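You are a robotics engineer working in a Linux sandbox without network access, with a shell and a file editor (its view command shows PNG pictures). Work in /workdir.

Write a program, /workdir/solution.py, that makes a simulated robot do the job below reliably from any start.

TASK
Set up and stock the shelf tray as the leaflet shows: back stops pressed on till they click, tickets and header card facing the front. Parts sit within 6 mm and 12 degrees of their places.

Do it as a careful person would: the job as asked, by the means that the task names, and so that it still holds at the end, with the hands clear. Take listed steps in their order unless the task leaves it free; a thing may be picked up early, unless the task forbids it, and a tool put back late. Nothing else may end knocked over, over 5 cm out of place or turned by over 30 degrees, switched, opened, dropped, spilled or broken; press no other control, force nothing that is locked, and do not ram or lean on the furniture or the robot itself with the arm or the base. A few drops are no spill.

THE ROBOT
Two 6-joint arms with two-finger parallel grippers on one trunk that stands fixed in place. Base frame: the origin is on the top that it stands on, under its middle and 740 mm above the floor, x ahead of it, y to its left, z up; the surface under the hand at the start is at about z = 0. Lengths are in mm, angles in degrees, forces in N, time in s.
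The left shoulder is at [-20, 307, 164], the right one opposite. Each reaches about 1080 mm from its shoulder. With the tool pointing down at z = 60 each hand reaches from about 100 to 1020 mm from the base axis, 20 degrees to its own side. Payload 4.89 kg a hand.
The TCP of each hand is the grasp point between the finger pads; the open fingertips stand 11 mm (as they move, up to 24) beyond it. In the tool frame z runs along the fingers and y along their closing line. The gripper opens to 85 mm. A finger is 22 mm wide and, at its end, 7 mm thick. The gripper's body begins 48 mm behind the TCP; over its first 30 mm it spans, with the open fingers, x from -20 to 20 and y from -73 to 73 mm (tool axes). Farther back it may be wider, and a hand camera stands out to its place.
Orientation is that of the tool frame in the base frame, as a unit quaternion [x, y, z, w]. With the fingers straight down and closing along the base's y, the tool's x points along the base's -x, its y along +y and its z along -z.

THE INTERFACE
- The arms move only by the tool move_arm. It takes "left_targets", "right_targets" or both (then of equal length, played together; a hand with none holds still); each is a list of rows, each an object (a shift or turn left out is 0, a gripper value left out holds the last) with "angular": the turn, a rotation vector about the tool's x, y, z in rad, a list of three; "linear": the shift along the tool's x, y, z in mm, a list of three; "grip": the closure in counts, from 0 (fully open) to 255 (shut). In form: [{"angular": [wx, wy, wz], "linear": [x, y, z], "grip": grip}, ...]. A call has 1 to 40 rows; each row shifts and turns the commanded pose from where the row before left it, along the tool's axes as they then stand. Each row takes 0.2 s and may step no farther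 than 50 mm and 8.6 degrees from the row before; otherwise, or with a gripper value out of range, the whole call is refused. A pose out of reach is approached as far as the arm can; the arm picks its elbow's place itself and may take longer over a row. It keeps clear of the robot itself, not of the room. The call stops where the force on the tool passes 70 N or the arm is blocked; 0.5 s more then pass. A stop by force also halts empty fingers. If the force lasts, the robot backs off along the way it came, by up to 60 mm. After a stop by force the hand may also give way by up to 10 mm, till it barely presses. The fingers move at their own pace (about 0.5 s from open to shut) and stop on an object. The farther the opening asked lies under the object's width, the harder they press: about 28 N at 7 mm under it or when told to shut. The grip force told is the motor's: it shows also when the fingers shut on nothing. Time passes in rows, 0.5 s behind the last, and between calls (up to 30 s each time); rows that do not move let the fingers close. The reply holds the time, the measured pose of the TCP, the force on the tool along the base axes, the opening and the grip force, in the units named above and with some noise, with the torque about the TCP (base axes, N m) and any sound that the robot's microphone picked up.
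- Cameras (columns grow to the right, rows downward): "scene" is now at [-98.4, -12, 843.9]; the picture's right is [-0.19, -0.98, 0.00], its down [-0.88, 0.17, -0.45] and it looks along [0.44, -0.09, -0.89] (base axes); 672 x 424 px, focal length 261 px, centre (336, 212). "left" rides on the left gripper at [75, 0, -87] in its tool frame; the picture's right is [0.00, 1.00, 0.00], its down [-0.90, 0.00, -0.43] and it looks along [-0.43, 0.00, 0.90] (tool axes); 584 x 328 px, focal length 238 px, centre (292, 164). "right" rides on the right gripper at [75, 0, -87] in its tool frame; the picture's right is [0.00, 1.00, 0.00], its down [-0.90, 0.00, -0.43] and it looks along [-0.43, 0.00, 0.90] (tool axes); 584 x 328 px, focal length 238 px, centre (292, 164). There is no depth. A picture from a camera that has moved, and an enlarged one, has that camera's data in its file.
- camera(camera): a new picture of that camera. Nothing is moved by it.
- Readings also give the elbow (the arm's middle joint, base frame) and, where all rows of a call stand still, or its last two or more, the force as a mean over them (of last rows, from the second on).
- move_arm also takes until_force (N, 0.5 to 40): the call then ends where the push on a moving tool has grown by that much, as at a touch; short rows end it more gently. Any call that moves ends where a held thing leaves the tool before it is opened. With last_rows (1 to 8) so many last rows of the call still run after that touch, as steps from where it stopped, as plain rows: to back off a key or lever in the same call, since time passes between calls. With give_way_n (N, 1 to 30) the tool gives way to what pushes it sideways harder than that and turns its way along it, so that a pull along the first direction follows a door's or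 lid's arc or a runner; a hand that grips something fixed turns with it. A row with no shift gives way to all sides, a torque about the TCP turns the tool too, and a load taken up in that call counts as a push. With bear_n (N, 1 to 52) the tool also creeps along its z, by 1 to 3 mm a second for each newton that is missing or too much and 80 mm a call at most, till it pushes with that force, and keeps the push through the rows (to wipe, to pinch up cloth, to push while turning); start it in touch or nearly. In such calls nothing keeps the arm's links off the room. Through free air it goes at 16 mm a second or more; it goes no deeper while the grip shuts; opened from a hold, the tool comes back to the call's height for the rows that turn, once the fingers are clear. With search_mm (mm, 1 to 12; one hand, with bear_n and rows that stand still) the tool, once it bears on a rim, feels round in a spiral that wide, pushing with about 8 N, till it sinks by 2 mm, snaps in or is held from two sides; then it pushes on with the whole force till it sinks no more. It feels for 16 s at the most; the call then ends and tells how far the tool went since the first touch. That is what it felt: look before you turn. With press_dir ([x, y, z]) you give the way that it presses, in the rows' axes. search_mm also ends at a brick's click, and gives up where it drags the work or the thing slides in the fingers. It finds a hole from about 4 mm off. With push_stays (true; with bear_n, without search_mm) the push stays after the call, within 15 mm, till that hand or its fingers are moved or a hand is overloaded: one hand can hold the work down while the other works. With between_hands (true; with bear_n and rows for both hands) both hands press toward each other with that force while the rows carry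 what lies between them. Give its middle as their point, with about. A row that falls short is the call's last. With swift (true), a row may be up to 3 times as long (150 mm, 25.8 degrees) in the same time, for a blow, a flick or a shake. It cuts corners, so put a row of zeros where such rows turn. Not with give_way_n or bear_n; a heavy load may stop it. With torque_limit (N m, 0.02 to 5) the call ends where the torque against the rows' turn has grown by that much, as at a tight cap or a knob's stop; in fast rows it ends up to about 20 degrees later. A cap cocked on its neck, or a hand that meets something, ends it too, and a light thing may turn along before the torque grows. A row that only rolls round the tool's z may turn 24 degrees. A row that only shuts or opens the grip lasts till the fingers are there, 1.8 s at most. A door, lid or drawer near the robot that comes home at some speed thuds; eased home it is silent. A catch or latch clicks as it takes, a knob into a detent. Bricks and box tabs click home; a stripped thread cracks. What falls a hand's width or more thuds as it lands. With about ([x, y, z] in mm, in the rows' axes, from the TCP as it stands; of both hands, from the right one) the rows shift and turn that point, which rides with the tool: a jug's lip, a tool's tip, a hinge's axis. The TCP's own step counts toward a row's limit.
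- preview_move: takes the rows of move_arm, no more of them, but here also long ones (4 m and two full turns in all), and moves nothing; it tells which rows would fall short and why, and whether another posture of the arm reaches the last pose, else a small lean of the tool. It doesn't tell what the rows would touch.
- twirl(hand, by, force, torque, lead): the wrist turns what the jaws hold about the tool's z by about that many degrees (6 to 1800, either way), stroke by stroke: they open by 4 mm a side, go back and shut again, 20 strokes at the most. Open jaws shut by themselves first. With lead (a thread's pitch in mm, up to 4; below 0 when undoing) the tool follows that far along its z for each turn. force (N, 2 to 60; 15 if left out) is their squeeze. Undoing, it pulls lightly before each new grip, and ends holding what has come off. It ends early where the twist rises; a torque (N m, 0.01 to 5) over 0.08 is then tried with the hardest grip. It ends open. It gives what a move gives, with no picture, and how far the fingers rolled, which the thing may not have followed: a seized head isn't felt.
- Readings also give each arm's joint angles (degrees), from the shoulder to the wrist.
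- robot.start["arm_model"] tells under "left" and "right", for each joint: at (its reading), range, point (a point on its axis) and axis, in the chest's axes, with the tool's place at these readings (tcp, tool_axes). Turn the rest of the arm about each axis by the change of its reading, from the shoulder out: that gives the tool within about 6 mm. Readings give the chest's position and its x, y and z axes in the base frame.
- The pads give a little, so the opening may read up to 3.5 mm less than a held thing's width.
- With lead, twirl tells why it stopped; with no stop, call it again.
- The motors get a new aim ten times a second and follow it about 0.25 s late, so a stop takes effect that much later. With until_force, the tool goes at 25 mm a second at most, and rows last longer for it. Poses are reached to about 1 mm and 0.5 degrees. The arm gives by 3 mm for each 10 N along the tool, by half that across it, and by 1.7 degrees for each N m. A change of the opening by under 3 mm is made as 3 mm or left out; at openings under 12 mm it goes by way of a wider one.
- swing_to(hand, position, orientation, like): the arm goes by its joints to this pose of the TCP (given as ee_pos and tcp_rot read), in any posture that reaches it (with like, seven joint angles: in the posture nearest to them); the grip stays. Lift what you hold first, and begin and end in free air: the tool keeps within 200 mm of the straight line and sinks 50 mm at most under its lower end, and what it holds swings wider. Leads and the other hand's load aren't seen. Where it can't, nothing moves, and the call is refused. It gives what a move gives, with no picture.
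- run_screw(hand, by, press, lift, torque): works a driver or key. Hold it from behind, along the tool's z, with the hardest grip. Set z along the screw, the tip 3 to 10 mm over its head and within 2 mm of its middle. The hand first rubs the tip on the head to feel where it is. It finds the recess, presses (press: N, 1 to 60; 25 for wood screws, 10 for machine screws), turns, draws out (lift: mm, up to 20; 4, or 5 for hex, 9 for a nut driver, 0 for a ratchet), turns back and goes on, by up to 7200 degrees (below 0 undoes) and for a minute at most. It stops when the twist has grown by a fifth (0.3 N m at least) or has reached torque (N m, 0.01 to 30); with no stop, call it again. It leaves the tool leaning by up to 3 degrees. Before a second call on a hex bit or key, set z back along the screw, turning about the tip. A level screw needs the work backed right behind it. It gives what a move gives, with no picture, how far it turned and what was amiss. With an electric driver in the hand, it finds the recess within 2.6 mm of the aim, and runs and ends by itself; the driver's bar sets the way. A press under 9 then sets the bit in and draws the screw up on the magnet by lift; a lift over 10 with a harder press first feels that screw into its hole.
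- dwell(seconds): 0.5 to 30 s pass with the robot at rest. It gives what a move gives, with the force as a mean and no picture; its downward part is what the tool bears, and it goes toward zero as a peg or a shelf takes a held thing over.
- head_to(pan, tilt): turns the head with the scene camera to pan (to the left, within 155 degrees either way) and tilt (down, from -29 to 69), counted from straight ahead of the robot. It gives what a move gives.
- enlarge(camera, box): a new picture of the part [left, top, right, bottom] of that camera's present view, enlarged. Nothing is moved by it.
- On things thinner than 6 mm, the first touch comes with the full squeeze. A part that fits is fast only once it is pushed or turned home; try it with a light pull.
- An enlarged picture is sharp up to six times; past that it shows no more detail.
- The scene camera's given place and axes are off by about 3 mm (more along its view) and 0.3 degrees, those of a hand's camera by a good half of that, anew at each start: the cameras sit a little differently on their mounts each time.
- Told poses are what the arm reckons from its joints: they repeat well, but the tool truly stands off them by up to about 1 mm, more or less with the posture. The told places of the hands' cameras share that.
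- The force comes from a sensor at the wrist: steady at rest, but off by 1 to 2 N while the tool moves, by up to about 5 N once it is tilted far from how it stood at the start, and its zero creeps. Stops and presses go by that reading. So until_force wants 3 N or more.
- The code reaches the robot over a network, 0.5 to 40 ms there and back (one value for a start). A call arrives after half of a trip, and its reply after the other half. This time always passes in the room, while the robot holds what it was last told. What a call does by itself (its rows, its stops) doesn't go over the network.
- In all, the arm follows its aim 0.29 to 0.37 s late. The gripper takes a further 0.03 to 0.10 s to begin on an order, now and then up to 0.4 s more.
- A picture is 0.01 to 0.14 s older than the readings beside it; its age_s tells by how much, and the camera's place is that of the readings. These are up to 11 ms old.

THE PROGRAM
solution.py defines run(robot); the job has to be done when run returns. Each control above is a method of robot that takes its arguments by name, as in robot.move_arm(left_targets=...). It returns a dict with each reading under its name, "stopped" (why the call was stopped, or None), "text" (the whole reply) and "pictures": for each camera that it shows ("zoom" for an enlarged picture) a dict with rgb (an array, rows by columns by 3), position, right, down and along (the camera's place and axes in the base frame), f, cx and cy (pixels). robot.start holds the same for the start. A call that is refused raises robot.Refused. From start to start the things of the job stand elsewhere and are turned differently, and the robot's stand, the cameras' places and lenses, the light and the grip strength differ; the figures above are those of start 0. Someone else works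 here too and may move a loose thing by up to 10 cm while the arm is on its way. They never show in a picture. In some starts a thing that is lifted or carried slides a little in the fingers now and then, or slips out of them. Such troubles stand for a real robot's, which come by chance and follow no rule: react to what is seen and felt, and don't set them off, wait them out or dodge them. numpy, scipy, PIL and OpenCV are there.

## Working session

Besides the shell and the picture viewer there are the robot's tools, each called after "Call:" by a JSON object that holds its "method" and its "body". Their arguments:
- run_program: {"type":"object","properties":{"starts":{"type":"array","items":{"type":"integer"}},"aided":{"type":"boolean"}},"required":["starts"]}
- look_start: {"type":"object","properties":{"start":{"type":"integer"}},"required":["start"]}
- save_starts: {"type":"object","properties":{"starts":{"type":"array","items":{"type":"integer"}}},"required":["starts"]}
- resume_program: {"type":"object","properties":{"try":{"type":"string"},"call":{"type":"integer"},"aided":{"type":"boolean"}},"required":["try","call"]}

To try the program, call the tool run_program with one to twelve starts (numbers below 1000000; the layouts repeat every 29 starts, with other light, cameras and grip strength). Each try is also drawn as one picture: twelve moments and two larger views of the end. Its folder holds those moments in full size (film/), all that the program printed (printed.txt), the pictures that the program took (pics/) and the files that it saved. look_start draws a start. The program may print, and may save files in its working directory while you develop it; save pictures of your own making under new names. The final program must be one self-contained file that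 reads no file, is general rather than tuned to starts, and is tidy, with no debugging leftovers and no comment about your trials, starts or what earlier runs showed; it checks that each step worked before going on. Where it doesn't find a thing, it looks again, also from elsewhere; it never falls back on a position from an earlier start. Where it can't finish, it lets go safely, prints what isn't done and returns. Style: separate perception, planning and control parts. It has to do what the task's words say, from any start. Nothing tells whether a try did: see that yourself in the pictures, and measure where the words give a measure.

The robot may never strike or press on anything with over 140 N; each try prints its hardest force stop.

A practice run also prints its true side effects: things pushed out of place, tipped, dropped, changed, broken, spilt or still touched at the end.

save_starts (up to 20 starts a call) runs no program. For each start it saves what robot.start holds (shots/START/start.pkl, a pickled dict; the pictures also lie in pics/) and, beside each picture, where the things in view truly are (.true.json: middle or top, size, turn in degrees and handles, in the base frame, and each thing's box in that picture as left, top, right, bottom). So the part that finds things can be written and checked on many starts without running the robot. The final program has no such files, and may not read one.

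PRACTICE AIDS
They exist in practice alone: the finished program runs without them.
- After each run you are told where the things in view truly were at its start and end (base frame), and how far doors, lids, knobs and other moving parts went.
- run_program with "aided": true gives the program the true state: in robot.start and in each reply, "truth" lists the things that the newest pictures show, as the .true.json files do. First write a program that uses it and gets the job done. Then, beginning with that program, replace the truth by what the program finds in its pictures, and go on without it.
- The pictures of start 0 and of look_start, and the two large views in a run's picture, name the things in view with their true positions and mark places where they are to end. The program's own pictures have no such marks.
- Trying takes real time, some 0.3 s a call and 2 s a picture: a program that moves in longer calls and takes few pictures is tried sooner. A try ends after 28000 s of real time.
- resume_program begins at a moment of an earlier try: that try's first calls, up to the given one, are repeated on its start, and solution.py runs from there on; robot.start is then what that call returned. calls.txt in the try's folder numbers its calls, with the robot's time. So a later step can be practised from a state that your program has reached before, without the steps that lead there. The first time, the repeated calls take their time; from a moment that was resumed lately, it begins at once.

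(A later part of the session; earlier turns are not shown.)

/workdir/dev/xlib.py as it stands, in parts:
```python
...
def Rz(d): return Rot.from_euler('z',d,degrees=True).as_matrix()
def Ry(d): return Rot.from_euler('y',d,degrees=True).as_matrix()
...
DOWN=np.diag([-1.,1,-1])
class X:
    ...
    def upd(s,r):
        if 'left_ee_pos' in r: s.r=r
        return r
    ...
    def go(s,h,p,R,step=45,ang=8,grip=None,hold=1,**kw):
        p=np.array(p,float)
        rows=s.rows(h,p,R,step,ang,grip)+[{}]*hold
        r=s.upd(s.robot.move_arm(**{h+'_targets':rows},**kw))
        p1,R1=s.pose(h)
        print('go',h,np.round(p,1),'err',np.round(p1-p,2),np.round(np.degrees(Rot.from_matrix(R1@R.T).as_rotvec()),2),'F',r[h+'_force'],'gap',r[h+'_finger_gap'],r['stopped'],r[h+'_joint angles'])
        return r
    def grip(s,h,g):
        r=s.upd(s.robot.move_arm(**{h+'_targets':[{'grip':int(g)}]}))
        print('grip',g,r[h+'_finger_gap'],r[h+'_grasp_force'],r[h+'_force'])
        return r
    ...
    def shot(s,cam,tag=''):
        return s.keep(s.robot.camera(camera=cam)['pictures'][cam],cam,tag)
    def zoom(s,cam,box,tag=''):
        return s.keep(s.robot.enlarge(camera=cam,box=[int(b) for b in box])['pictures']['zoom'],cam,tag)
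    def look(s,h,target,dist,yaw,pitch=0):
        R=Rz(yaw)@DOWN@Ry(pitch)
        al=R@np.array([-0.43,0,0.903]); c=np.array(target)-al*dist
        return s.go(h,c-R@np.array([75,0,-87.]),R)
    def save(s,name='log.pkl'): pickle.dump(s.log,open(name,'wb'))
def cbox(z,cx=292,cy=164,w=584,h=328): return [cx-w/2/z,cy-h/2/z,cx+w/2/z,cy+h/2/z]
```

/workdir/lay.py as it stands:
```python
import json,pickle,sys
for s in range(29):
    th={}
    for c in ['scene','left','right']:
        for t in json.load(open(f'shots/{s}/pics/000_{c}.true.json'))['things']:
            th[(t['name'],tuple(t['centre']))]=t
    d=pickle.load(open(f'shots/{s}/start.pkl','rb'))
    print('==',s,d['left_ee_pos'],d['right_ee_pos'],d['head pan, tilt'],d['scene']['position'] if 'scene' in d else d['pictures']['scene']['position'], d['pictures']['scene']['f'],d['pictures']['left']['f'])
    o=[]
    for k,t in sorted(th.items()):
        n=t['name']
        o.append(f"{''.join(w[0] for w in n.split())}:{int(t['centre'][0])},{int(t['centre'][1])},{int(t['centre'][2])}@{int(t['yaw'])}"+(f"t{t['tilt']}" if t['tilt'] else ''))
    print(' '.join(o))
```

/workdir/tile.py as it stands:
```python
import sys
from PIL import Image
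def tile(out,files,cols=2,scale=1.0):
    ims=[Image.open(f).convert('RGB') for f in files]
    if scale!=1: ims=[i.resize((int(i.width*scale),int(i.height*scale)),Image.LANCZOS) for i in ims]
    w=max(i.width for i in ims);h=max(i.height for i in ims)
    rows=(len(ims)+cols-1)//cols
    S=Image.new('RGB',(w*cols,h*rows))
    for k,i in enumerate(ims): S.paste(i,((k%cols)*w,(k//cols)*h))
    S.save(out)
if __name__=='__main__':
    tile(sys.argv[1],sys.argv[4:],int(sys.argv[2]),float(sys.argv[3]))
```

Call:
{"method": "run_program", "body": {"starts": [22], "aided": true}}

```text
start 22: the program ran to its end; ended at 109 s after 87 calls; force stops 0; side effects: none; picture: runs/006_start22/film.png
truly, at the start (base frame, mm): shelf tray plate middle [328.0, 0.0, 18.0], turned -90.0 degrees; lane divider middle [219.0, 194.0, 36.0], turned 8.0 degrees; lane divider middle [215.0, 228.0, 36.0], turned 8.0 degrees; lane divider middle [210.0, 262.0, 36.0], turned 8.0 degrees; lane divider middle [205.0, 295.0, 36.0], turned 8.0 degrees; front fence middle [472.0, -1.0, 26.0], turned -93.0 degrees; header card middle [452.0, -274.0, 73.0], turned -91.0 degrees; mini liner carton middle [323.0, -209.0, 44.0], turned 52.0 degrees; cotton swab carton middle [306.0, -459.0, 44.0], turned -46.0 degrees; green price ticket middle [188.0, -135.0, 24.0], turned -92.0 degrees; fabric plaster carton middle [556.0, -229.0, 44.0], turned 152.0 degrees; red price ticket middle [186.0, -210.0, 24.0], turned -92.0 degrees; back stop middle [332.0, 303.0, 36.0], turned -63.0 degrees; back stop middle [388.0, 415.0, 8.0], turned 28.0 degrees; back stop middle [555.0, 369.0, 8.0], turned -117.0 degrees; shelf tray leaflet middle [627.0, 79.0, 133.0], turned -88.0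 degrees
truly, at the end (base frame, mm): shelf tray plate middle [328.0, 0.0, 18.0], turned -90.0 degrees; lane divider middle [219.0, 194.0, 36.0], turned 8.0 degrees; lane divider middle [215.0, 228.0, 36.0], turned 8.0 degrees; lane divider middle [210.0, 262.0, 36.0], turned 8.0 degrees; lane divider middle [205.0, 295.0, 36.0], turned 8.0 degrees; front fence middle [472.0, -1.0, 26.0], turned -93.0 degrees; header card middle [452.0, -274.0, 73.0], turned -91.0 degrees; mini liner carton middle [323.0, -209.0, 44.0], turned 52.0 degrees; cotton swab carton middle [306.0, -459.0, 44.0], turned -46.0 degrees; green price ticket middle [188.0, -135.0, 24.0], turned -92.0 degrees; fabric plaster carton middle [556.0, -229.0, 44.0], turned 152.0 degrees; back stop middle [332.0, 303.0, 36.0], turned -63.0 degrees; back stop middle [388.0, 415.0, 8.0], turned 28.0 degrees; back stop middle [555.0, 369.0, 8.0], turned -117.0 degrees; ticket holder middle [186.0, -210.0, 10.0], turned -92.0 degrees; card holder middle [452.0, -274.0, 20.0], turned -91.0 degrees
  ] F [-0.2, -0.5, -1.1] gap 85.2 None [15.4, -24.1, 0.0, 121.7, 73.3, 83.6, 13.9]
go right [ 186.  -283.5  179.4] err [ 7.3  16.81 13.66] [ -6.23   6.19 -19.34] F [-0.6, -0.5, -0.2] gap 85.2 None [0.3, -53.4, 0.0, 140.0, 82.8, 85.6, -70.0]
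go right [ 193.3 -266.7  240. ] err [-0.2 -0.2 -0.5] [-0.01  0.01 -0.16] F [-0.9, -0.6, -0.9] gap 85.2 None [0.3, -52.4, 0.0, 133.1, 76.9, 85.6, -69.9]
go right [ 247.9 -211.1  163.1] err [-0.09  0.58  0.46] [0.04 0.1  0.08] F [-0.3, -0.4, -0.1] gap 85.2 None [16.6, -26.5, 0.0, 135.2, 99.1, 86.9, -162.8]
go right [ 247.8 -210.5  240. ] err [-0.2 -0.4  0.1] [ 0.1  -0.   -0.12] F [-0.7, -0.1, -0.7] gap 85.2 None [16.6, -29.4, 0.0, 125.2, 86.1, 86.9, -162.7]
go right [ 452.  -359.1  244.7] err [-0.2   0.01 -0.03] [ 0.22  0.01 -0.08] F [-1.3, 0.0, -0.6] gap 85.2 None [-17.4, -15.5, 0.0, 118.1, 99.5, 80.3, -107.5]
go right [ 451.8 -359.1  244.7] err [-0.1  0.1  0. ] [ 0.01 -0.01  0.08] F [-1.2, 0.0, -0.7] gap 85.2 None [-17.3, -15.6, 0.0, 118.1, 99.5, 80.3, -107.6]
go right [ 352.2 -274.   236.7] err [0.16 0.5  0.14] [-0.24 -0.29  0.08] F [-0.5, -0.4, -0.3] gap 85.2 None [3.3, -35.3, 0.0, 135.1, 115.0, 91.2, 3.0]
go right [ 352.4 -273.5  240. ] err [ 0.1 -0.2 -0.5] [0. 0. 0.] F [-1.7, -0.3, -0.9] gap 85.2 None [3.3, -35.4, 0.0, 134.7, 114.5, 91.1, 2.9]
go right [ 482.4 -274.   262.2] err [ 0.57 -0.6  -1.03] [0.03 0.15 0.11] F [0.4, 0.0, 0.0] gap 85.2 None [1.2, 7.3, 0.0, 92.0, 73.6, 89.5, 1.1]
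go right [ 483.  -274.6  261.2] err [-0.2  0.   0.1] [-0.03 -0.   -0.11] F [0.3, -0.1, 0.0] gap 85.2 None [1.2, 7.2, 0.0, 92.0, 73.6, 89.5, 1.1]
go right [ 245.7 -396.6  192.4] err [-0.62  0.28  0.86] [-0.27  0.26  0.01] F [-1.4, -0.1, -0.3] gap 85.2 None [-31.5, -68.4, 0.0, 146.4, 92.5, 94.1, 13.9]
go right [ 245.1 -396.3  240. ] err [-0.3  0.2  0.7] [-0.01  0.01  0.1 ] F [-1.1, -0.4, -1.1] gap 85.2 None [-31.4, -65.8, 0.0, 139.3, 88.0, 94.1, 14.0]
go right [ 243.6 -519.3  192.4] err [  1.32 103.98  40.36] [ -0.12  -0.38 -75.99] F [-1.2, -0.1, -0.4] gap 85.2 None [-62.8, -77.8, 0.0, 138.9, 74.4, 82.3, -30.0]
go right [ 244.9 -415.3  240. ] err [-0.1 -0.1 -0.7] [0. 0. 0.] F [-1.3, -0.1, -1.1] gap 85.2 None [-62.4, -76.9, 0.0, 138.0, 74.3, 82.4, -29.5]
go right [ 366.3 -521.4  192.4] err [-121.68  106.32   46.66] [   0.25   -0.42 -165.4 ] F [-1.0, -0.1, -0.9] gap 85.2 stopped in row 2 (right hand): the arm was blocked (forearm on the robot's body); the commanded pose is now the measured one [-63.4, -77.3, 0.0, 137.8, 73.6, 82.1, -31.1]
```

```bash
cd /workdir; cut -c1-260 runs/006_start22/printed.txt | awk 'NR<=11 || !/240\. *\] err/' | head -60; cat > dev/show.py <<'E'
import pickle,sys
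from PIL import Image,ImageDraw
def sheet(ims,out,cols=3,scale=1,labels=None):
    ims=[Image.fromarray(i) if not isinstance(i,Image.Image) else i for i in ims]
    if scale!=1: ims=[i.resize((int(i.width*scale),int(i.height*scale)),Image.LANCZOS) for i in ims]
    w=max(i.width for i in ims);h=max(i.height for i in ims)
    S=Image.new('RGB',(w*cols,h*((len(ims)+cols-1)//cols)))
    for k,i in enumerate(ims):
        i=i.copy()
        if labels: ImageDraw.Draw(i).text((3,3),str(labels[k]),fill=(255,255,0))
        S.paste(i,((k%cols)*w,(k//cols)*h))
    S.save(out)
if __name__=='__main__':
    L=pickle.load(open(sys.argv[1],'rb'))
    idx=eval(sys.argv[2]); 
    sheet([L[i]['pic']['rgb'] for i in idx],sys.argv[3],int(sys.argv[4]) if len(sys.argv)>4 else 3,float(sys.argv[5]) if len(sys.argv)>5 else 1,[f"{i} {L[i]['tag']}" for i in idx])
E
python3 dev/show.py runs/006_start22/log.pkl 'range(0,12)' /tmp/a.png; python3 dev/show.py runs/006_start22/log.pkl 'range(12,26)' /tmp/b.png
```

```text
grip 40 72.5 0.1 [-0.1, -0.2, -0.3]
grip 80 58.5 0.1 [0.1, -0.2, 0.2]
grip 120 45.2 0.1 [-0.1, -0.1, -0.2]
grip 160 31.2 0.0 [0.4, 0.1, -0.1]
grip 180 25.2 0.1 [0.0, -0.1, 0.2]
grip 200 18.5 0.1 [-0.2, 0.1, 0.2]
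grip 210 15.2 0.1 [0.2, -0.3, -0.2]
grip 220 11.2 0.1 [0.1, -0.2, 0.0]
grip 230 8.5 0.0 [0.0, -0.1, 0.1]
grip 255 0.0 18.6 [0.1, -0.1, 0.2]
grip 0 85.2 0.1 [-0.1, 0.0, 0.1]
go left [548.7 117.1 325.3] err [0. 0. 0.] [0. 0. 0.] F [0.1, 0.0, 0.3] gap 85.2 None [18.3, 9.1, 0.0, 83.2, 92.4, 90.0, 18.3]
go left [418.4 415.  117.2] err [ 0.22 -0.2   0.08] [-0.25  0.04 -0.06] F [-0.8, 0.9, -1.3] gap 85.2 None [-16.3, 2.9, 0.0, 119.6, 97.9, 96.8, -14.8]
go left [359.4 468.7 126. ] err [ 0.25 -0.59  0.4 ] [-0.15 -0.06  0.07] F [0.1, 0.5, 1.3] gap 85.2 None [-48.7, -27.5, 0.0, 143.4, 110.6, 75.9, -111.3]
go left [334.3 386.4 126. ] err [ 0.19 -0.45  0.4 ] [-0.14 -0.19 -0.01] F [0.2, -0.1, 0.1] gap 85.2 None [-19.9, -39.9, 0.0, 153.4, 128.5, 92.0, 7.9]
go left [416.6 361.3 126. ] err [ 0.55 -0.31  0.5 ] [ 0.21 -0.23 -0.22] F [-0.2, 0.0, -0.8] gap 85.2 None [-2.8, -6.5, 0.0, 129.8, 117.1, 103.7, 115.8]
go left [359.6 248.8 154. ] err [ 0.49 -0.52  0.1 ] [-0.11  0.02  0.25] F [0.2, 0.1, -1.0] gap 85.2 None [15.0, -9.7, 0.0, 126.6, 106.6, 100.9, 133.3]
go left [277.8 275.4 154. ] err [ 0.68 -0.09  0.1 ] [ 0.05  0.13 -0.17] F [0.2, -0.8, 0.0] gap 85.2 None [12.5, -40.2, 0.0, 148.1, 119.5, 99.5, 38.3]
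go left [304.4 357.2 154. ] err [0.41 0.12 0.2 ] [-0.19 -0.1   0.14] F [-0.1, 0.7, 2.0] gap 85.2 None [-36.8, -48.7, 0.0, 146.4, 95.1, 75.0, -100.1]
go left [362.4 303.  165.2] err [ 0.01 -0.6   0.38] [ 0.06  0.15 -0.25] F [-1.3, 1.7, -1.0] gap 85.2 None [-2.2, -6.2, 0.0, 120.2, 88.4, 91.1, -2.2]
go left [242.4 245.  185.2] err [ 0.59  0.3  -0.33] [ 0.06  0.15 -0.25] F [-0.2, 1.5, -1.0] gap 85.2 None [8.0, -21.5, 0.0, 128.3, 81.4, 86.8, 7.0]
go left [222.3 171.9 169.2] err [-0.67  0.18  0.38] [-0.02  0.14 -0.37] F [0.3, -0.4, -1.1] gap 85.2 None [39.0, -18.6, 0.0, 130.2, 100.5, 100.2, 137.5]
go left [138.9 234.7 169.2] err [-0.42 -1.23  0.38] [ 0.11 -0.08 -0.01] F [0.9, -0.7, 0.0] gap 85.2 None [42.2, -54.6, 0.0, 148.1, 103.2, 101.6, 49.2]
go left [398.2  -1.  159.2] err [-0.11  0.9  -0.12] [-0.04  0.41  0.34] F [0.0, 0.3, 0.6] gap 85.2 None [41.2, 7.7, 0.0, 114.9, 133.6, 99.6, 40.7]
go left [ 3.981e+02 -1.000e-01  2.400e+02] err [ 0.3 -0.4  0. ] [-0.01 -0.11  0.11] F [0.1, -0.3, -0.5] gap 85.2 None [41.2, 2.5, 0.0, 107.4, 121.1, 99.6, 40.7]
go left [502.4  -1.  175.2] err [ 0.19 -0.1   0.17] [-0.05 -0.21 -0.22] F [-1.2, 1.3, -0.8] gap 85.2 None [26.4, 29.0, 0.0, 76.2, 82.3, 79.0, 24.0]
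go left [472.  -46.4 191.8] err [-0.5  -0.   -0.04] [ 0.    0.   -0.16] F [-0.1, 0.4, 0.1] gap 85.2 None [36.1, 19.0, 0.0, 90.7, 109.7, 90.0, 126.1]
go left [450. 300. 300.] err [-0.5  0.6 -0.3] [-0.11  0.23  0.  ] F [-0.1, -0.8, -0.2] gap 85.2 None [-2.2, -14.3, 0.0, 109.3, 94.8, 89.9, -2.1]
go right [ 505.  -357.2  281.1] err [ 0.  -0.1 -0.1] [0. 0. 0.] F [-0.6, -0.2, -0.8] gap 85.2 None [-9.3, -7.9, 0.0, 107.0, 99.2, 90.0, -9.4]
go right [ 136.5 -210.   168. ] err [-0.36 -0.4   0.19] [-0.1   0.19 -0.23] F [-1.1, -0.3, -0.1] gap 85.2 None [37.0, -48.5, 0.0, 144.7, 100.0, 93.0, 37.1]
go right [ 216.4 -210.   173.2] err [0.79 0.3  0.57] [ 0.03 -0.21  0.11] F [-0.3, -0.3, 0.0] gap 85.2 None [15.4, -21.4, 0.0, 130.1, 84.1, 83.5, 13.9]
go right [ 186.  -283.5  179.4] err [ 7.3  16.81 13.66] [ -6.23   6.19 -19.34] F [-0.6, -0.5, -0.2] gap 85.2 None [0.3, -53.4, 0.0, 140.0, 82.8, 85.6, -70.0]
go right [ 247.9 -211.1  163.1] err [-0.09  0.58  0.46] [0.04 0.1  0.08] F [-0.3, -0.4, -0.1] gap 85.2 None [16.6, -26.5, 0.0, 135.2, 99.1, 86.9, -162.8]
go right [ 452.  -359.1  244.7] err [-0.2   0.01 -0.03] [ 0.22  0.01 -0.08] F [-1.3, 0.0, -0.6] gap 85.2 None [-17.4, -15.5, 0.0, 118.1, 99.5, 80.3, -107.5]
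go right [ 451.8 -359.1  244.7] err [-0.1  0.1  0. ] [ 0.01 -0.01  0.08] F [-1.2, 0.0, -0.7] gap 85.2 None [-17.3, -15.6, 0.0, 118.1, 99.5, 80.3, -107.6]
go right [ 352.2 -274.   236.7] err [0.16 0.5  0.14] [-0.24 -0.29  0.08] F [-0.5, -0.4, -0.3] gap 85.2 None [3.3, -35.3, 0.0, 135.1, 115.0, 91.2, 3.0]
go right [ 482.4 -274.   262.2] err [ 0.57 -0.6  -1.03] [0.03 0.15 0.11] F [0.4, 0.0, 0.0] gap 85.2 None [1.2, 7.3, 0.0, 92.0, 73.6, 89.5, 1.1]
go right [ 483.  -274.6  261.2] err [-0.2  0.   0.1] [-0.03 -0.   -0.11] F [0.3, -0.1, 0.0] gap 85.2 None [1.2, 7.2, 0.0, 92.0, 73.6, 89.5, 1.1]
go right [ 245.7 -396.6  192.4] err [-0.62  0.28  0.86] [-0.27  0.26  0.01] F [-1.4, -0.1, -0.3] gap 85.2 None [-31.5, -68.4, 0.0, 146.4, 92.5, 94.1, 13.9]
go right [ 243.6 -519.3  192.4] err [  1.32 103.98  40.36] [ -0.12  -0.38 -75.99] F [-1.2, -0.1, -0.4] gap 85.2 None [-62.8, -77.8, 0.0, 138.9, 74.4, 82.3, -30.0]
go right [ 366.3 -521.4  192.4] err [-121.68  106.32   46.66] [   0.25   -0.42 -165.4 ] F [-1.0, -0.1, -0.9] gap 85.2 stopped in row 2 (right hand): the arm was blocked (forearm on the robot's body); the commanded pose is now the measured one [-63.4, -77.3, 0.
```

View /tmp/a.png

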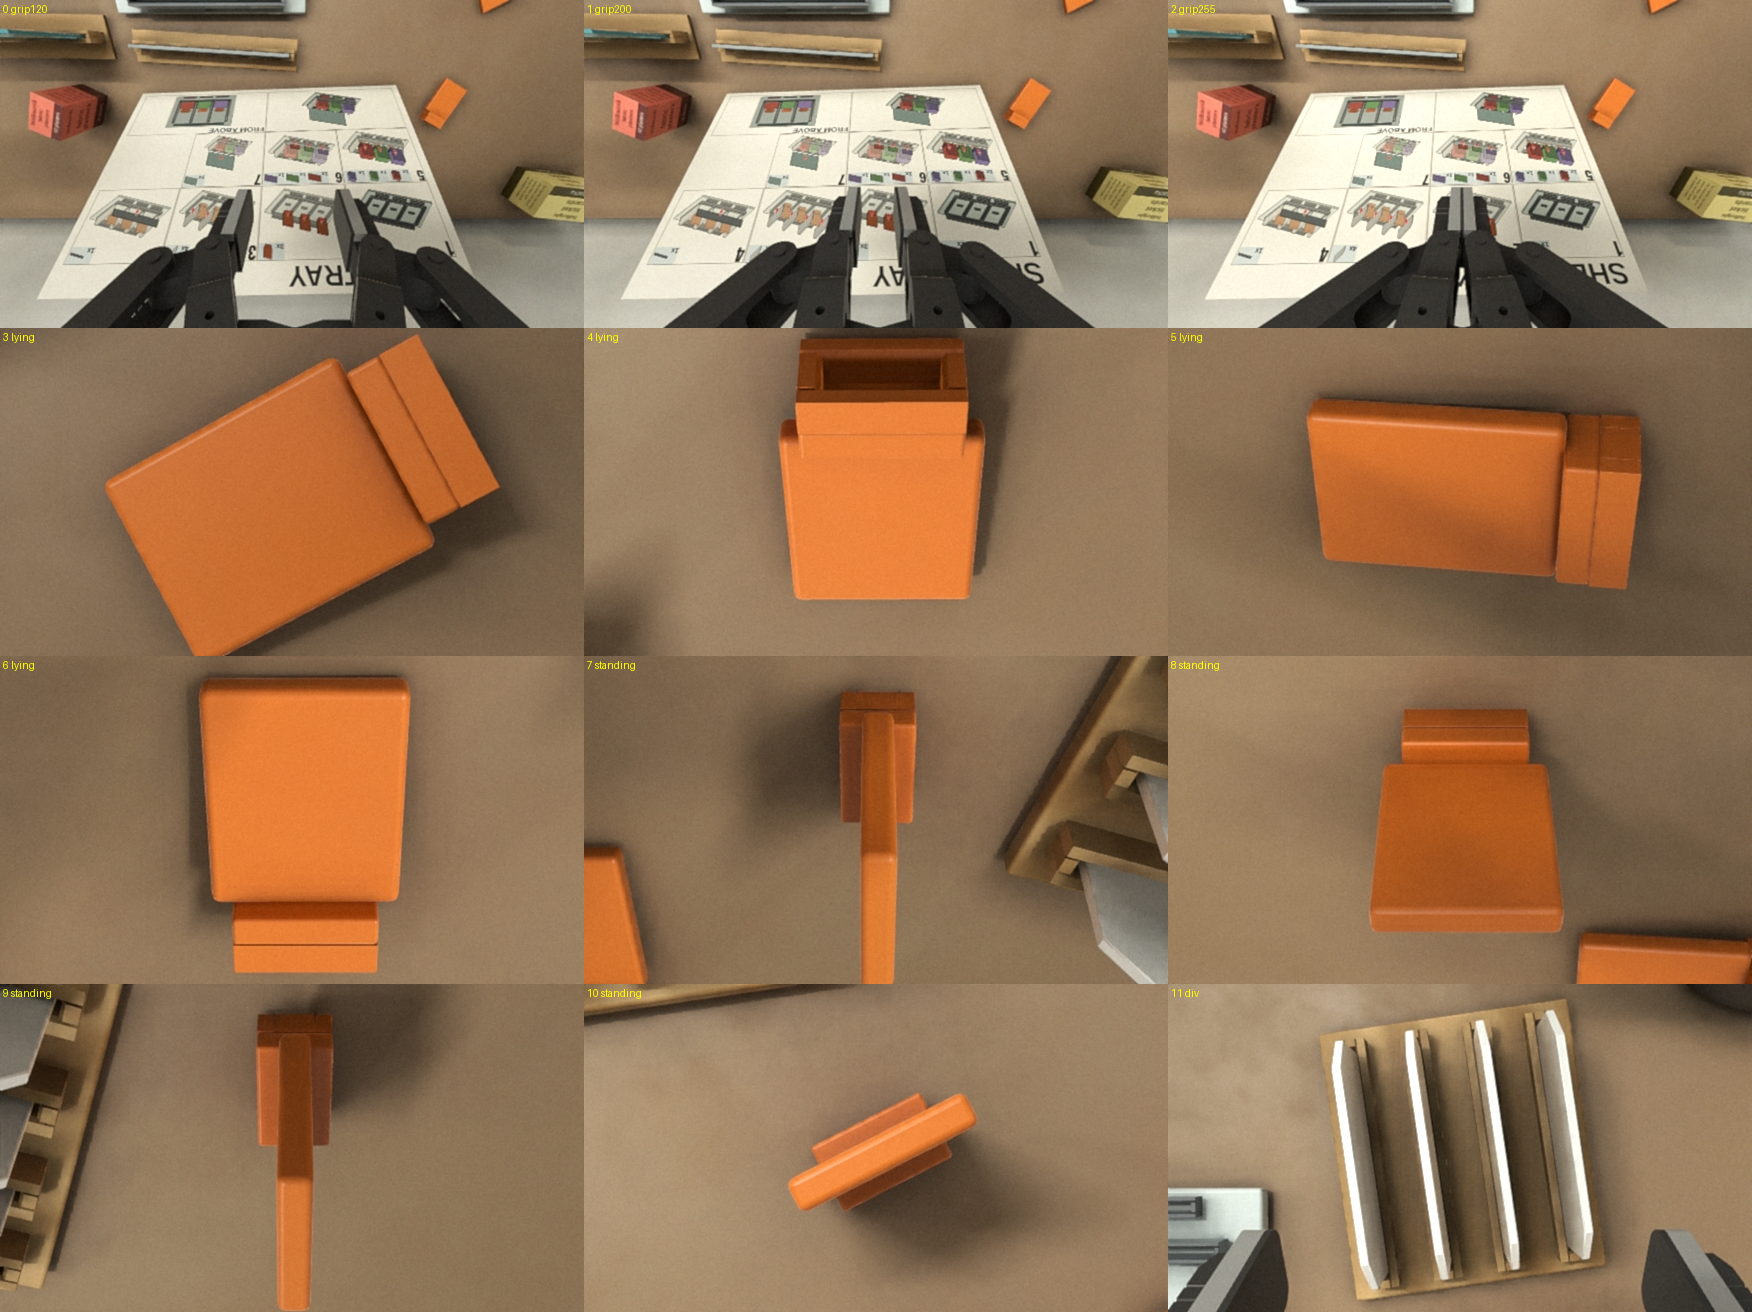

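View /tmp/b.png

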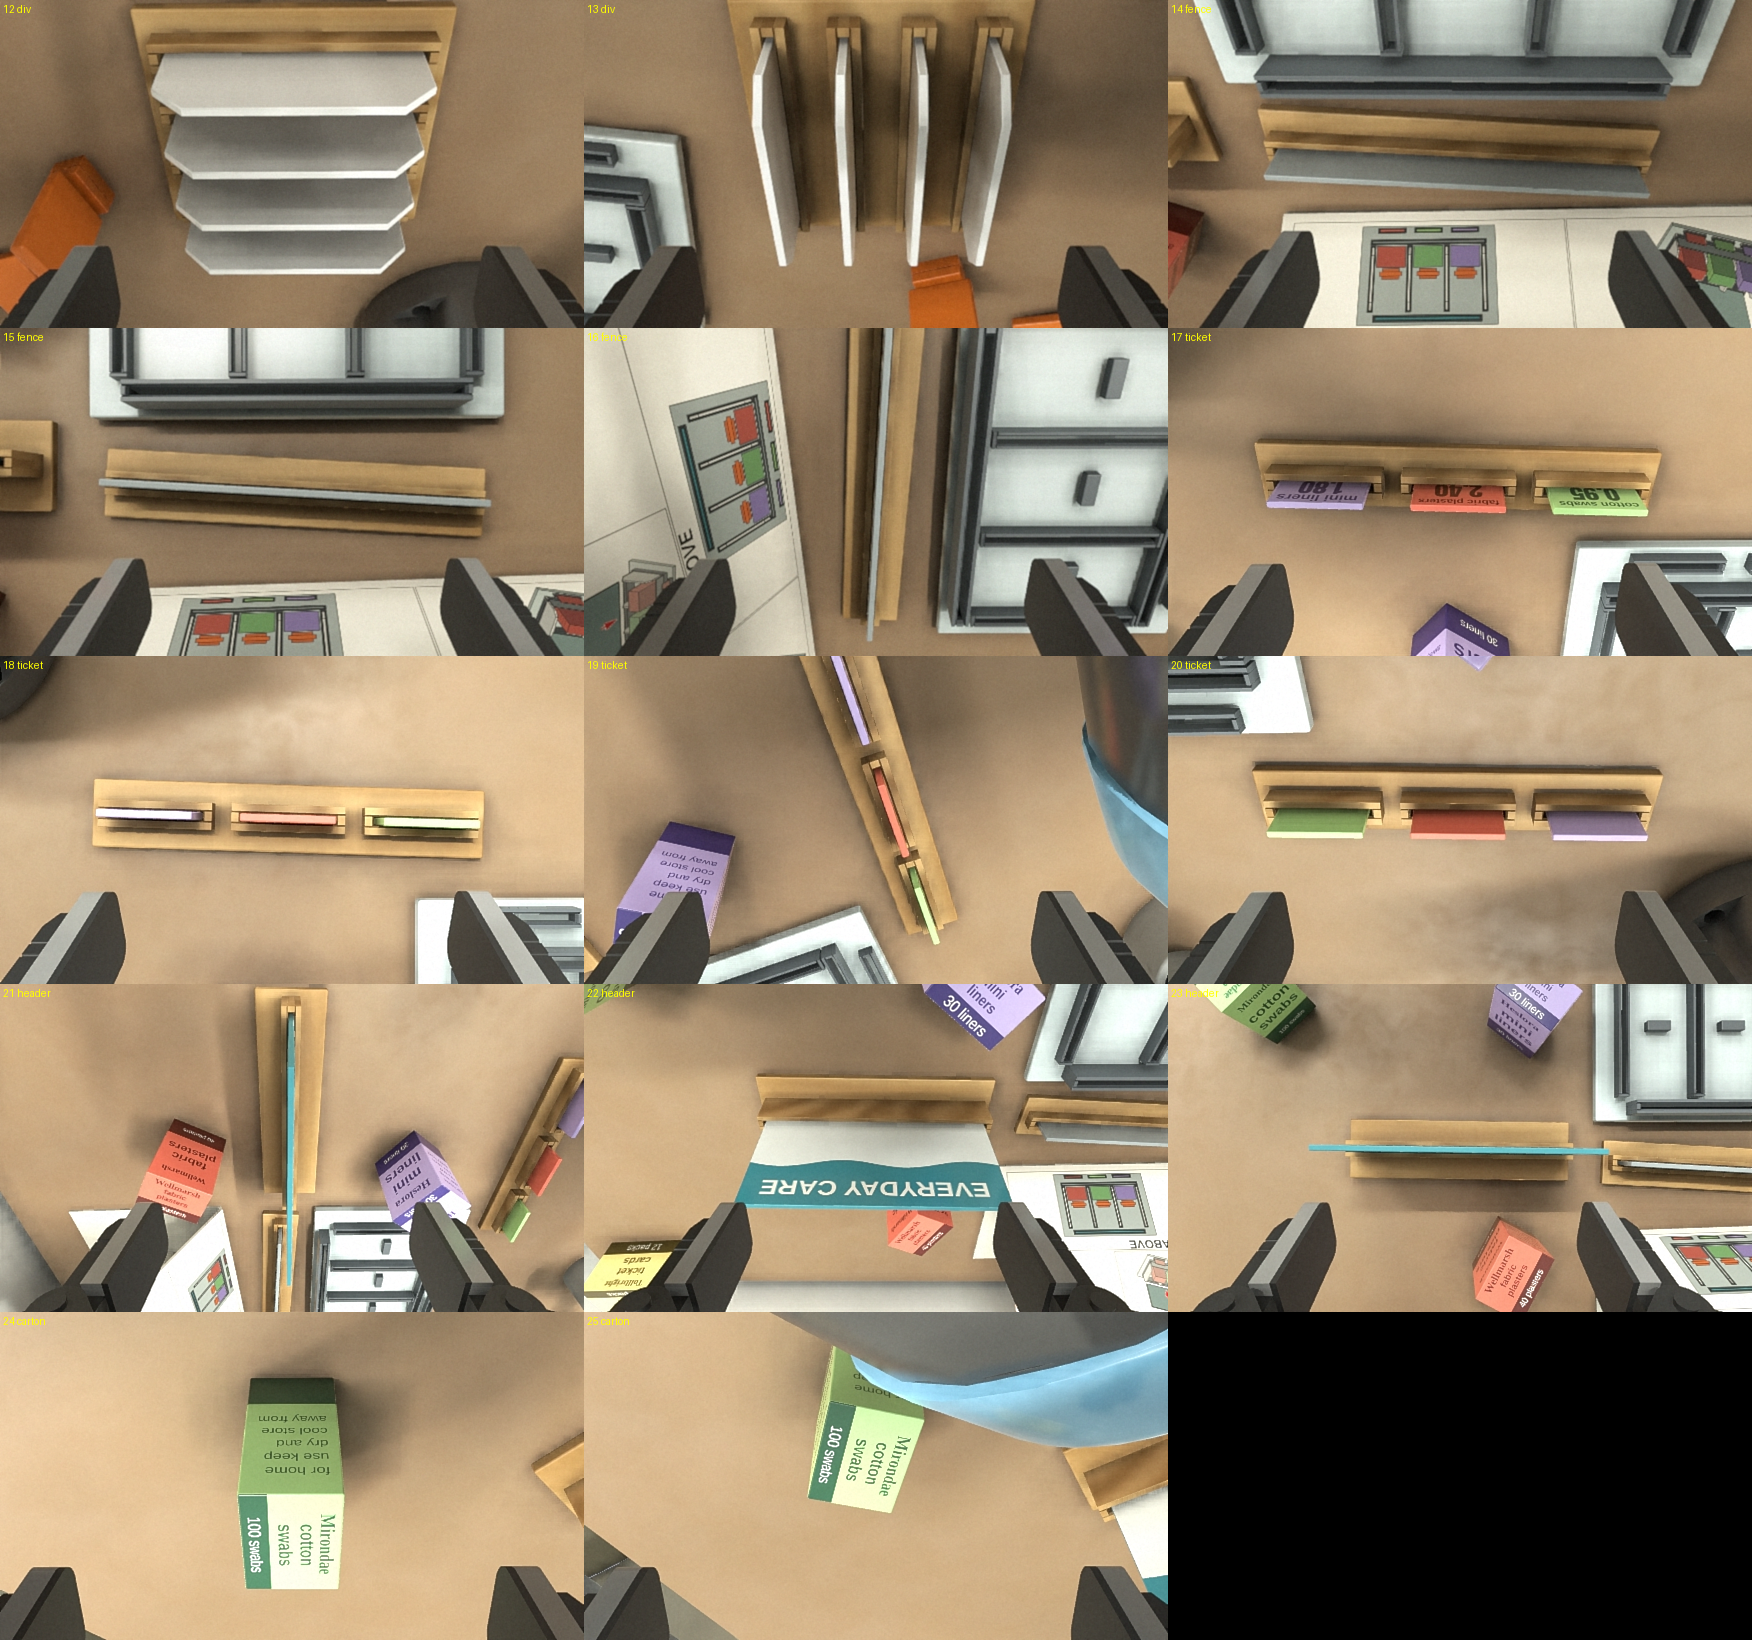

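```bash
cd /workdir
cat > dev/ortho.py <<'E'
import numpy as np,cv2,pickle
def proj(p,P):
    d=np.asarray(P,float)-p['position']
    z=d@p['along']; return np.stack([p['cx']+p['f']*(d@p['right'])/z,p['cy']+p['f']*(d@p['down'])/z],-1)
def ortho(p,o,ex,ey,xs,ys,res):
    X,Y=np.meshgrid(np.arange(xs[0],xs[1],res),np.arange(ys[1],ys[0],-res))
    uv=proj(p,np.array(o)+X[...,None]*np.array(ex)+Y[...,None]*np.array(ey)).astype(np.float32)-0.5
    return cv2.remap(p['rgb'],uv[...,0],uv[...,1],cv2.INTER_CUBIC)
def grid(im,xs,ys,res,step=5):
    im=im.copy()
    for x in np.arange(np.ceil(xs[0]/step)*step,xs[1],step):
        u=int(round((x-xs[0])/res)); cv2.line(im,(u,0),(u,8),(255,0,0),1); cv2.putText(im,str(int(x)),(u-8,20),0,0.35,(255,0,0),1)
    for y in np.arange(np.ceil(ys[0]/step)*step,ys[1],step):
        v=int(round((ys[1]-y)/res)); cv2.line(im,(0,v),(8,v),(255,0,0),1); cv2.putText(im,str(int(y)),(10,v+4),0,0.35,(255,0,0),1)
    return im
E
cd dev; cat > e3.py <<'E'
def run(robot):
    x=X(robot)
    x.go('right',[450,-500,300],DOWN)
    x.go('left',[450,100,330],DOWN)
    x.look('left',[328,0,10],280,0,0)
    for yaw,tg in [(0,[245,70,20]),(0,[270,105,20]),(0,[335,70,14]),(0,[405,95,30]),(90,[245,95,20]),(90,[270,105,20]),(90,[335,70,14]),(90,[390,105,25])]:
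        for pitch in (25.5,-15):
            x.look('left',tg,200,yaw,pitch)
            x.upd(robot.move_arm(left_targets=[{}]))
            x.zoom('left',cbox(6),f'{yaw} {pitch} {tg}')
    x.go('left',[400,100,250],DOWN)
    # mast
    for p,R in [([330,60,400],DOWN@Ry(75)),([330,250,450],Rz(40)@DOWN@Ry(100))]:
        x.go('left',p,DOWN)
        x.go('left',p,R); x.shot('left','mast')
    x.go('left',[330,250,450],DOWN)
    x.go('left',[400,100,250],DOWN)
    # finger tip height
    for g in (0,60,120,180,240):
        x.grip('left',g)
        x.go('left',[450,230,35],DOWN)
        r=x.go('left',[450,230,0],DOWN,step=2,until_force=5,hold=0)
        r=x.upd(robot.move_arm(left_targets=[{}]*2));print('touch',r['left_finger_gap'],r['left_ee_pos'],r['left_force'])
        x.go('left',[450,230,45],DOWN)
    x.save()
E
cat xlib.py e3.py > ../solution.py
```

```text
(no output)
```

Call:
{"method": "run_program", "body": {"starts": [22], "aided": true}}

```text
start 22: the program ran to its end; ended at 107 s after 85 calls; force stops 0; side effects: none; picture: runs/007_start22/film.png
truly, at the start (base frame, mm): shelf tray plate middle [328.0, 0.0, 18.0], turned -90.0 degrees; lane divider middle [219.0, 194.0, 36.0], turned 8.0 degrees; lane divider middle [215.0, 228.0, 36.0], turned 8.0 degrees; lane divider middle [210.0, 262.0, 36.0], turned 8.0 degrees; lane divider middle [205.0, 295.0, 36.0], turned 8.0 degrees; front fence middle [472.0, -1.0, 26.0], turned -93.0 degrees; header card middle [452.0, -274.0, 73.0], turned -91.0 degrees; mini liner carton middle [323.0, -209.0, 44.0], turned 52.0 degrees; cotton swab carton middle [306.0, -459.0, 44.0], turned -46.0 degrees; green price ticket middle [188.0, -135.0, 24.0], turned -92.0 degrees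; fabric plaster carton middle [556.0, -229.0, 44.0], turned 152.0 degrees; red price ticket middle [186.0, -210.0, 24.0], turned -92.0 degrees; back stop middle [332.0, 303.0, 36.0], turned -63.0 degrees; back stop middle [388.0, 415.0, 8.0], turned 28.0 degrees; back stop middle [555.0, 369.0, 8.0], turned -117.0 degrees; shelf tray leaflet middle [627.0, 79.0, 133.0], turned -88.0 degrees
truly, at the end (base frame, mm): shelf tray plate middle [328.0, 0.0, 18.0], turned -90.0 degrees; lane divider middle [219.0, 194.0, 36.0], turned 8.0 degrees; lane divider middle [215.0, 228.0, 36.0], turned 8.0 degrees; lane divider middle [210.0, 262.0, 36.0], turned 8.0 degrees; lane divider middle [205.0, 295.0, 36.0], turned 8.0 degrees; front fence middle [472.0, -1.0, 26.0], turned -93.0 degrees; header card middle [452.0, -274.0, 73.0], turned -91.0 degrees; mini liner carton middle [323.0, -209.0, 44.0], turned 52.0 degrees; cotton swab carton middle [306.0, -459.0, 44.0], turned -46.0 degrees; green price ticket middle [188.0, -135.0, 24.0], turned -92.0 degrees; fabric plaster carton middle [556.0, -229.0, 44.0], turned 152.0 degrees; red price ticket middle [186.0, -210.0, 24.0], turned -92.0 degrees; back stop middle [332.0, 303.0, 36.0], turned -63.0 degrees; back stop middle [388.0, 415.0, 8.0], turned 28.0 degrees; shelf tray leaflet middle [627.0, 79.0, 133.0], turned -88.0 degrees; fence holder middle [472.0, -1.0, 10.0], turned -93.0 degrees
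 gap 65.2 None [8.1, 9.2, 0.0, 132.4, 141.8, 90.2, 8.3]
go left [450. 230.   0.] err [-0.1 -0.3 17.6] [ 0.11 -0.34  0.23] F [0.2, 0.6, 1.1] gap 65.2 stopped in row 12 (left hand): the force on the tool changed by as much as was asked; the commanded pose now lies on the row's line, as far along as the tool got [8.1, 11.8, 0.0, 133.2, 145.2, 90.1, 8.3]
touch 65.2 [449.8, 229.7, 17.7] [0.3, 0.5, 1.3]
go left [450. 230.  45.] err [0.4 0.4 0.1] [ 0.11  0.23 -0.34] F [-0.5, 0.0, -0.4] gap 65.2 None [8.0, 7.9, 0.0, 131.4, 139.1, 90.1, 7.7]
grip 120 45.2 0.1 [-0.3, 0.2, -0.2]
go left [450. 230.  35.] err [-0.2  0.1  0.1] [0.11 0.23 0.23] F [0.1, 0.2, 0.2] gap 45.2 None [8.0, 9.2, 0.0, 132.1, 141.1, 90.1, 8.2]
go left [450. 230.   0.] err [-0.6  0.3 21.6] [0.11 0.23 0.23] F [-0.9, 0.0, 1.1] gap 45.2 stopped in row 9 (left hand): the force on the tool changed by as much as was asked; the commanded pose now lies on the row's line, as far along as the tool got [8.0, 11.1, 0.0, 132.8, 143.8, 90.1, 8.2]
touch 45.2 [449.4, 230.3, 21.6] [-0.4, -0.2, 1.0]
go left [450. 230.  45.] err [ 0.4  0.  -0.2] [-0.46 -0.34 -0.34] F [0.2, 0.2, -0.3] gap 45.2 None [7.7, 7.8, 0.0, 131.9, 140.1, 89.6, 7.5]
grip 180 25.2 0.1 [0.0, 0.1, 0.0]
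go left [450. 230.  35.] err [-0.7 -0.2  0.3] [0.11 0.11 0.23] F [-0.5, 0.0, 0.7] gap 25.2 None [8.0, 9.2, 0.0, 132.1, 141.1, 90.1, 8.3]
go left [450. 230.   0.] err [-0.7 -0.2 23.6] [0.11 0.11 0.23] F [0.0, 0.2, 0.9] gap 25.2 stopped in row 8 (left hand): the force on the tool changed by as much as was asked; the commanded pose now lies on the row's line, as far along as the tool got [8.0, 10.8, 0.0, 132.7, 143.4, 90.1, 8.3]
touch 25.2 [449.3, 229.8, 23.6] [0.2, 0.2, 0.7]
go left [450. 230.  45.] err [ 0.3 -0.3  0.3] [ 0.11  0.   -0.23] F [0.0, 0.2, -0.1] gap 25.2 None [8.0, 7.9, 0.0, 131.6, 139.5, 90.1, 7.9]
grip 240 4.8 0.0 [0.3, 0.5, 0.0]
go left [450. 230.  35.] err [ 0.  -0.2 -0.2] [ 0.11  0.   -0.23] F [-0.1, 0.3, 0.4] gap 4.8 None [8.0, 9.3, 0.0, 132.2, 141.5, 90.1, 7.9]
go left [450. 230.   0.] err [-0.2 -0.1 24.1] [ 0.11  0.   -0.23] F [0.4, 0.6, 1.1] gap 4.8 stopped in row 8 (left hand): the force on the tool changed by as much as was asked; the commanded pose now lies on the row's line, as far along as the tool got [8.0, 10.8, 0.0, 132.8, 143.6, 90.1, 7.9]
touch 4.8 [449.8, 229.9, 24.1] [0.1, 0.3, 0.9]
go left [450. 230.  45.] err [ 0.5  0.8 -0.3] [-0.46  0.    0.34] F [0.0, 0.1, -0.3] gap 4.8 None [7.6, 7.8, 0.0, 131.8, 139.7, 89.6, 7.9]
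```

```bash
cd /workdir; grep touch runs/007_start22/printed.txt; python3 dev/show.py runs/007_start22/log.pkl 'range(0,18)' /tmp/a.png 3 0.9
```

```text
touch 85.2 [450.4, 230.5, 10.9] [0.0, 0.4, 1.3]
touch 65.2 [449.8, 229.7, 17.7] [0.3, 0.5, 1.3]
touch 45.2 [449.4, 230.3, 21.6] [-0.4, -0.2, 1.0]
touch 25.2 [449.3, 229.8, 23.6] [0.2, 0.2, 0.7]
touch 4.8 [449.8, 229.9, 24.1] [0.1, 0.3, 0.9]
```

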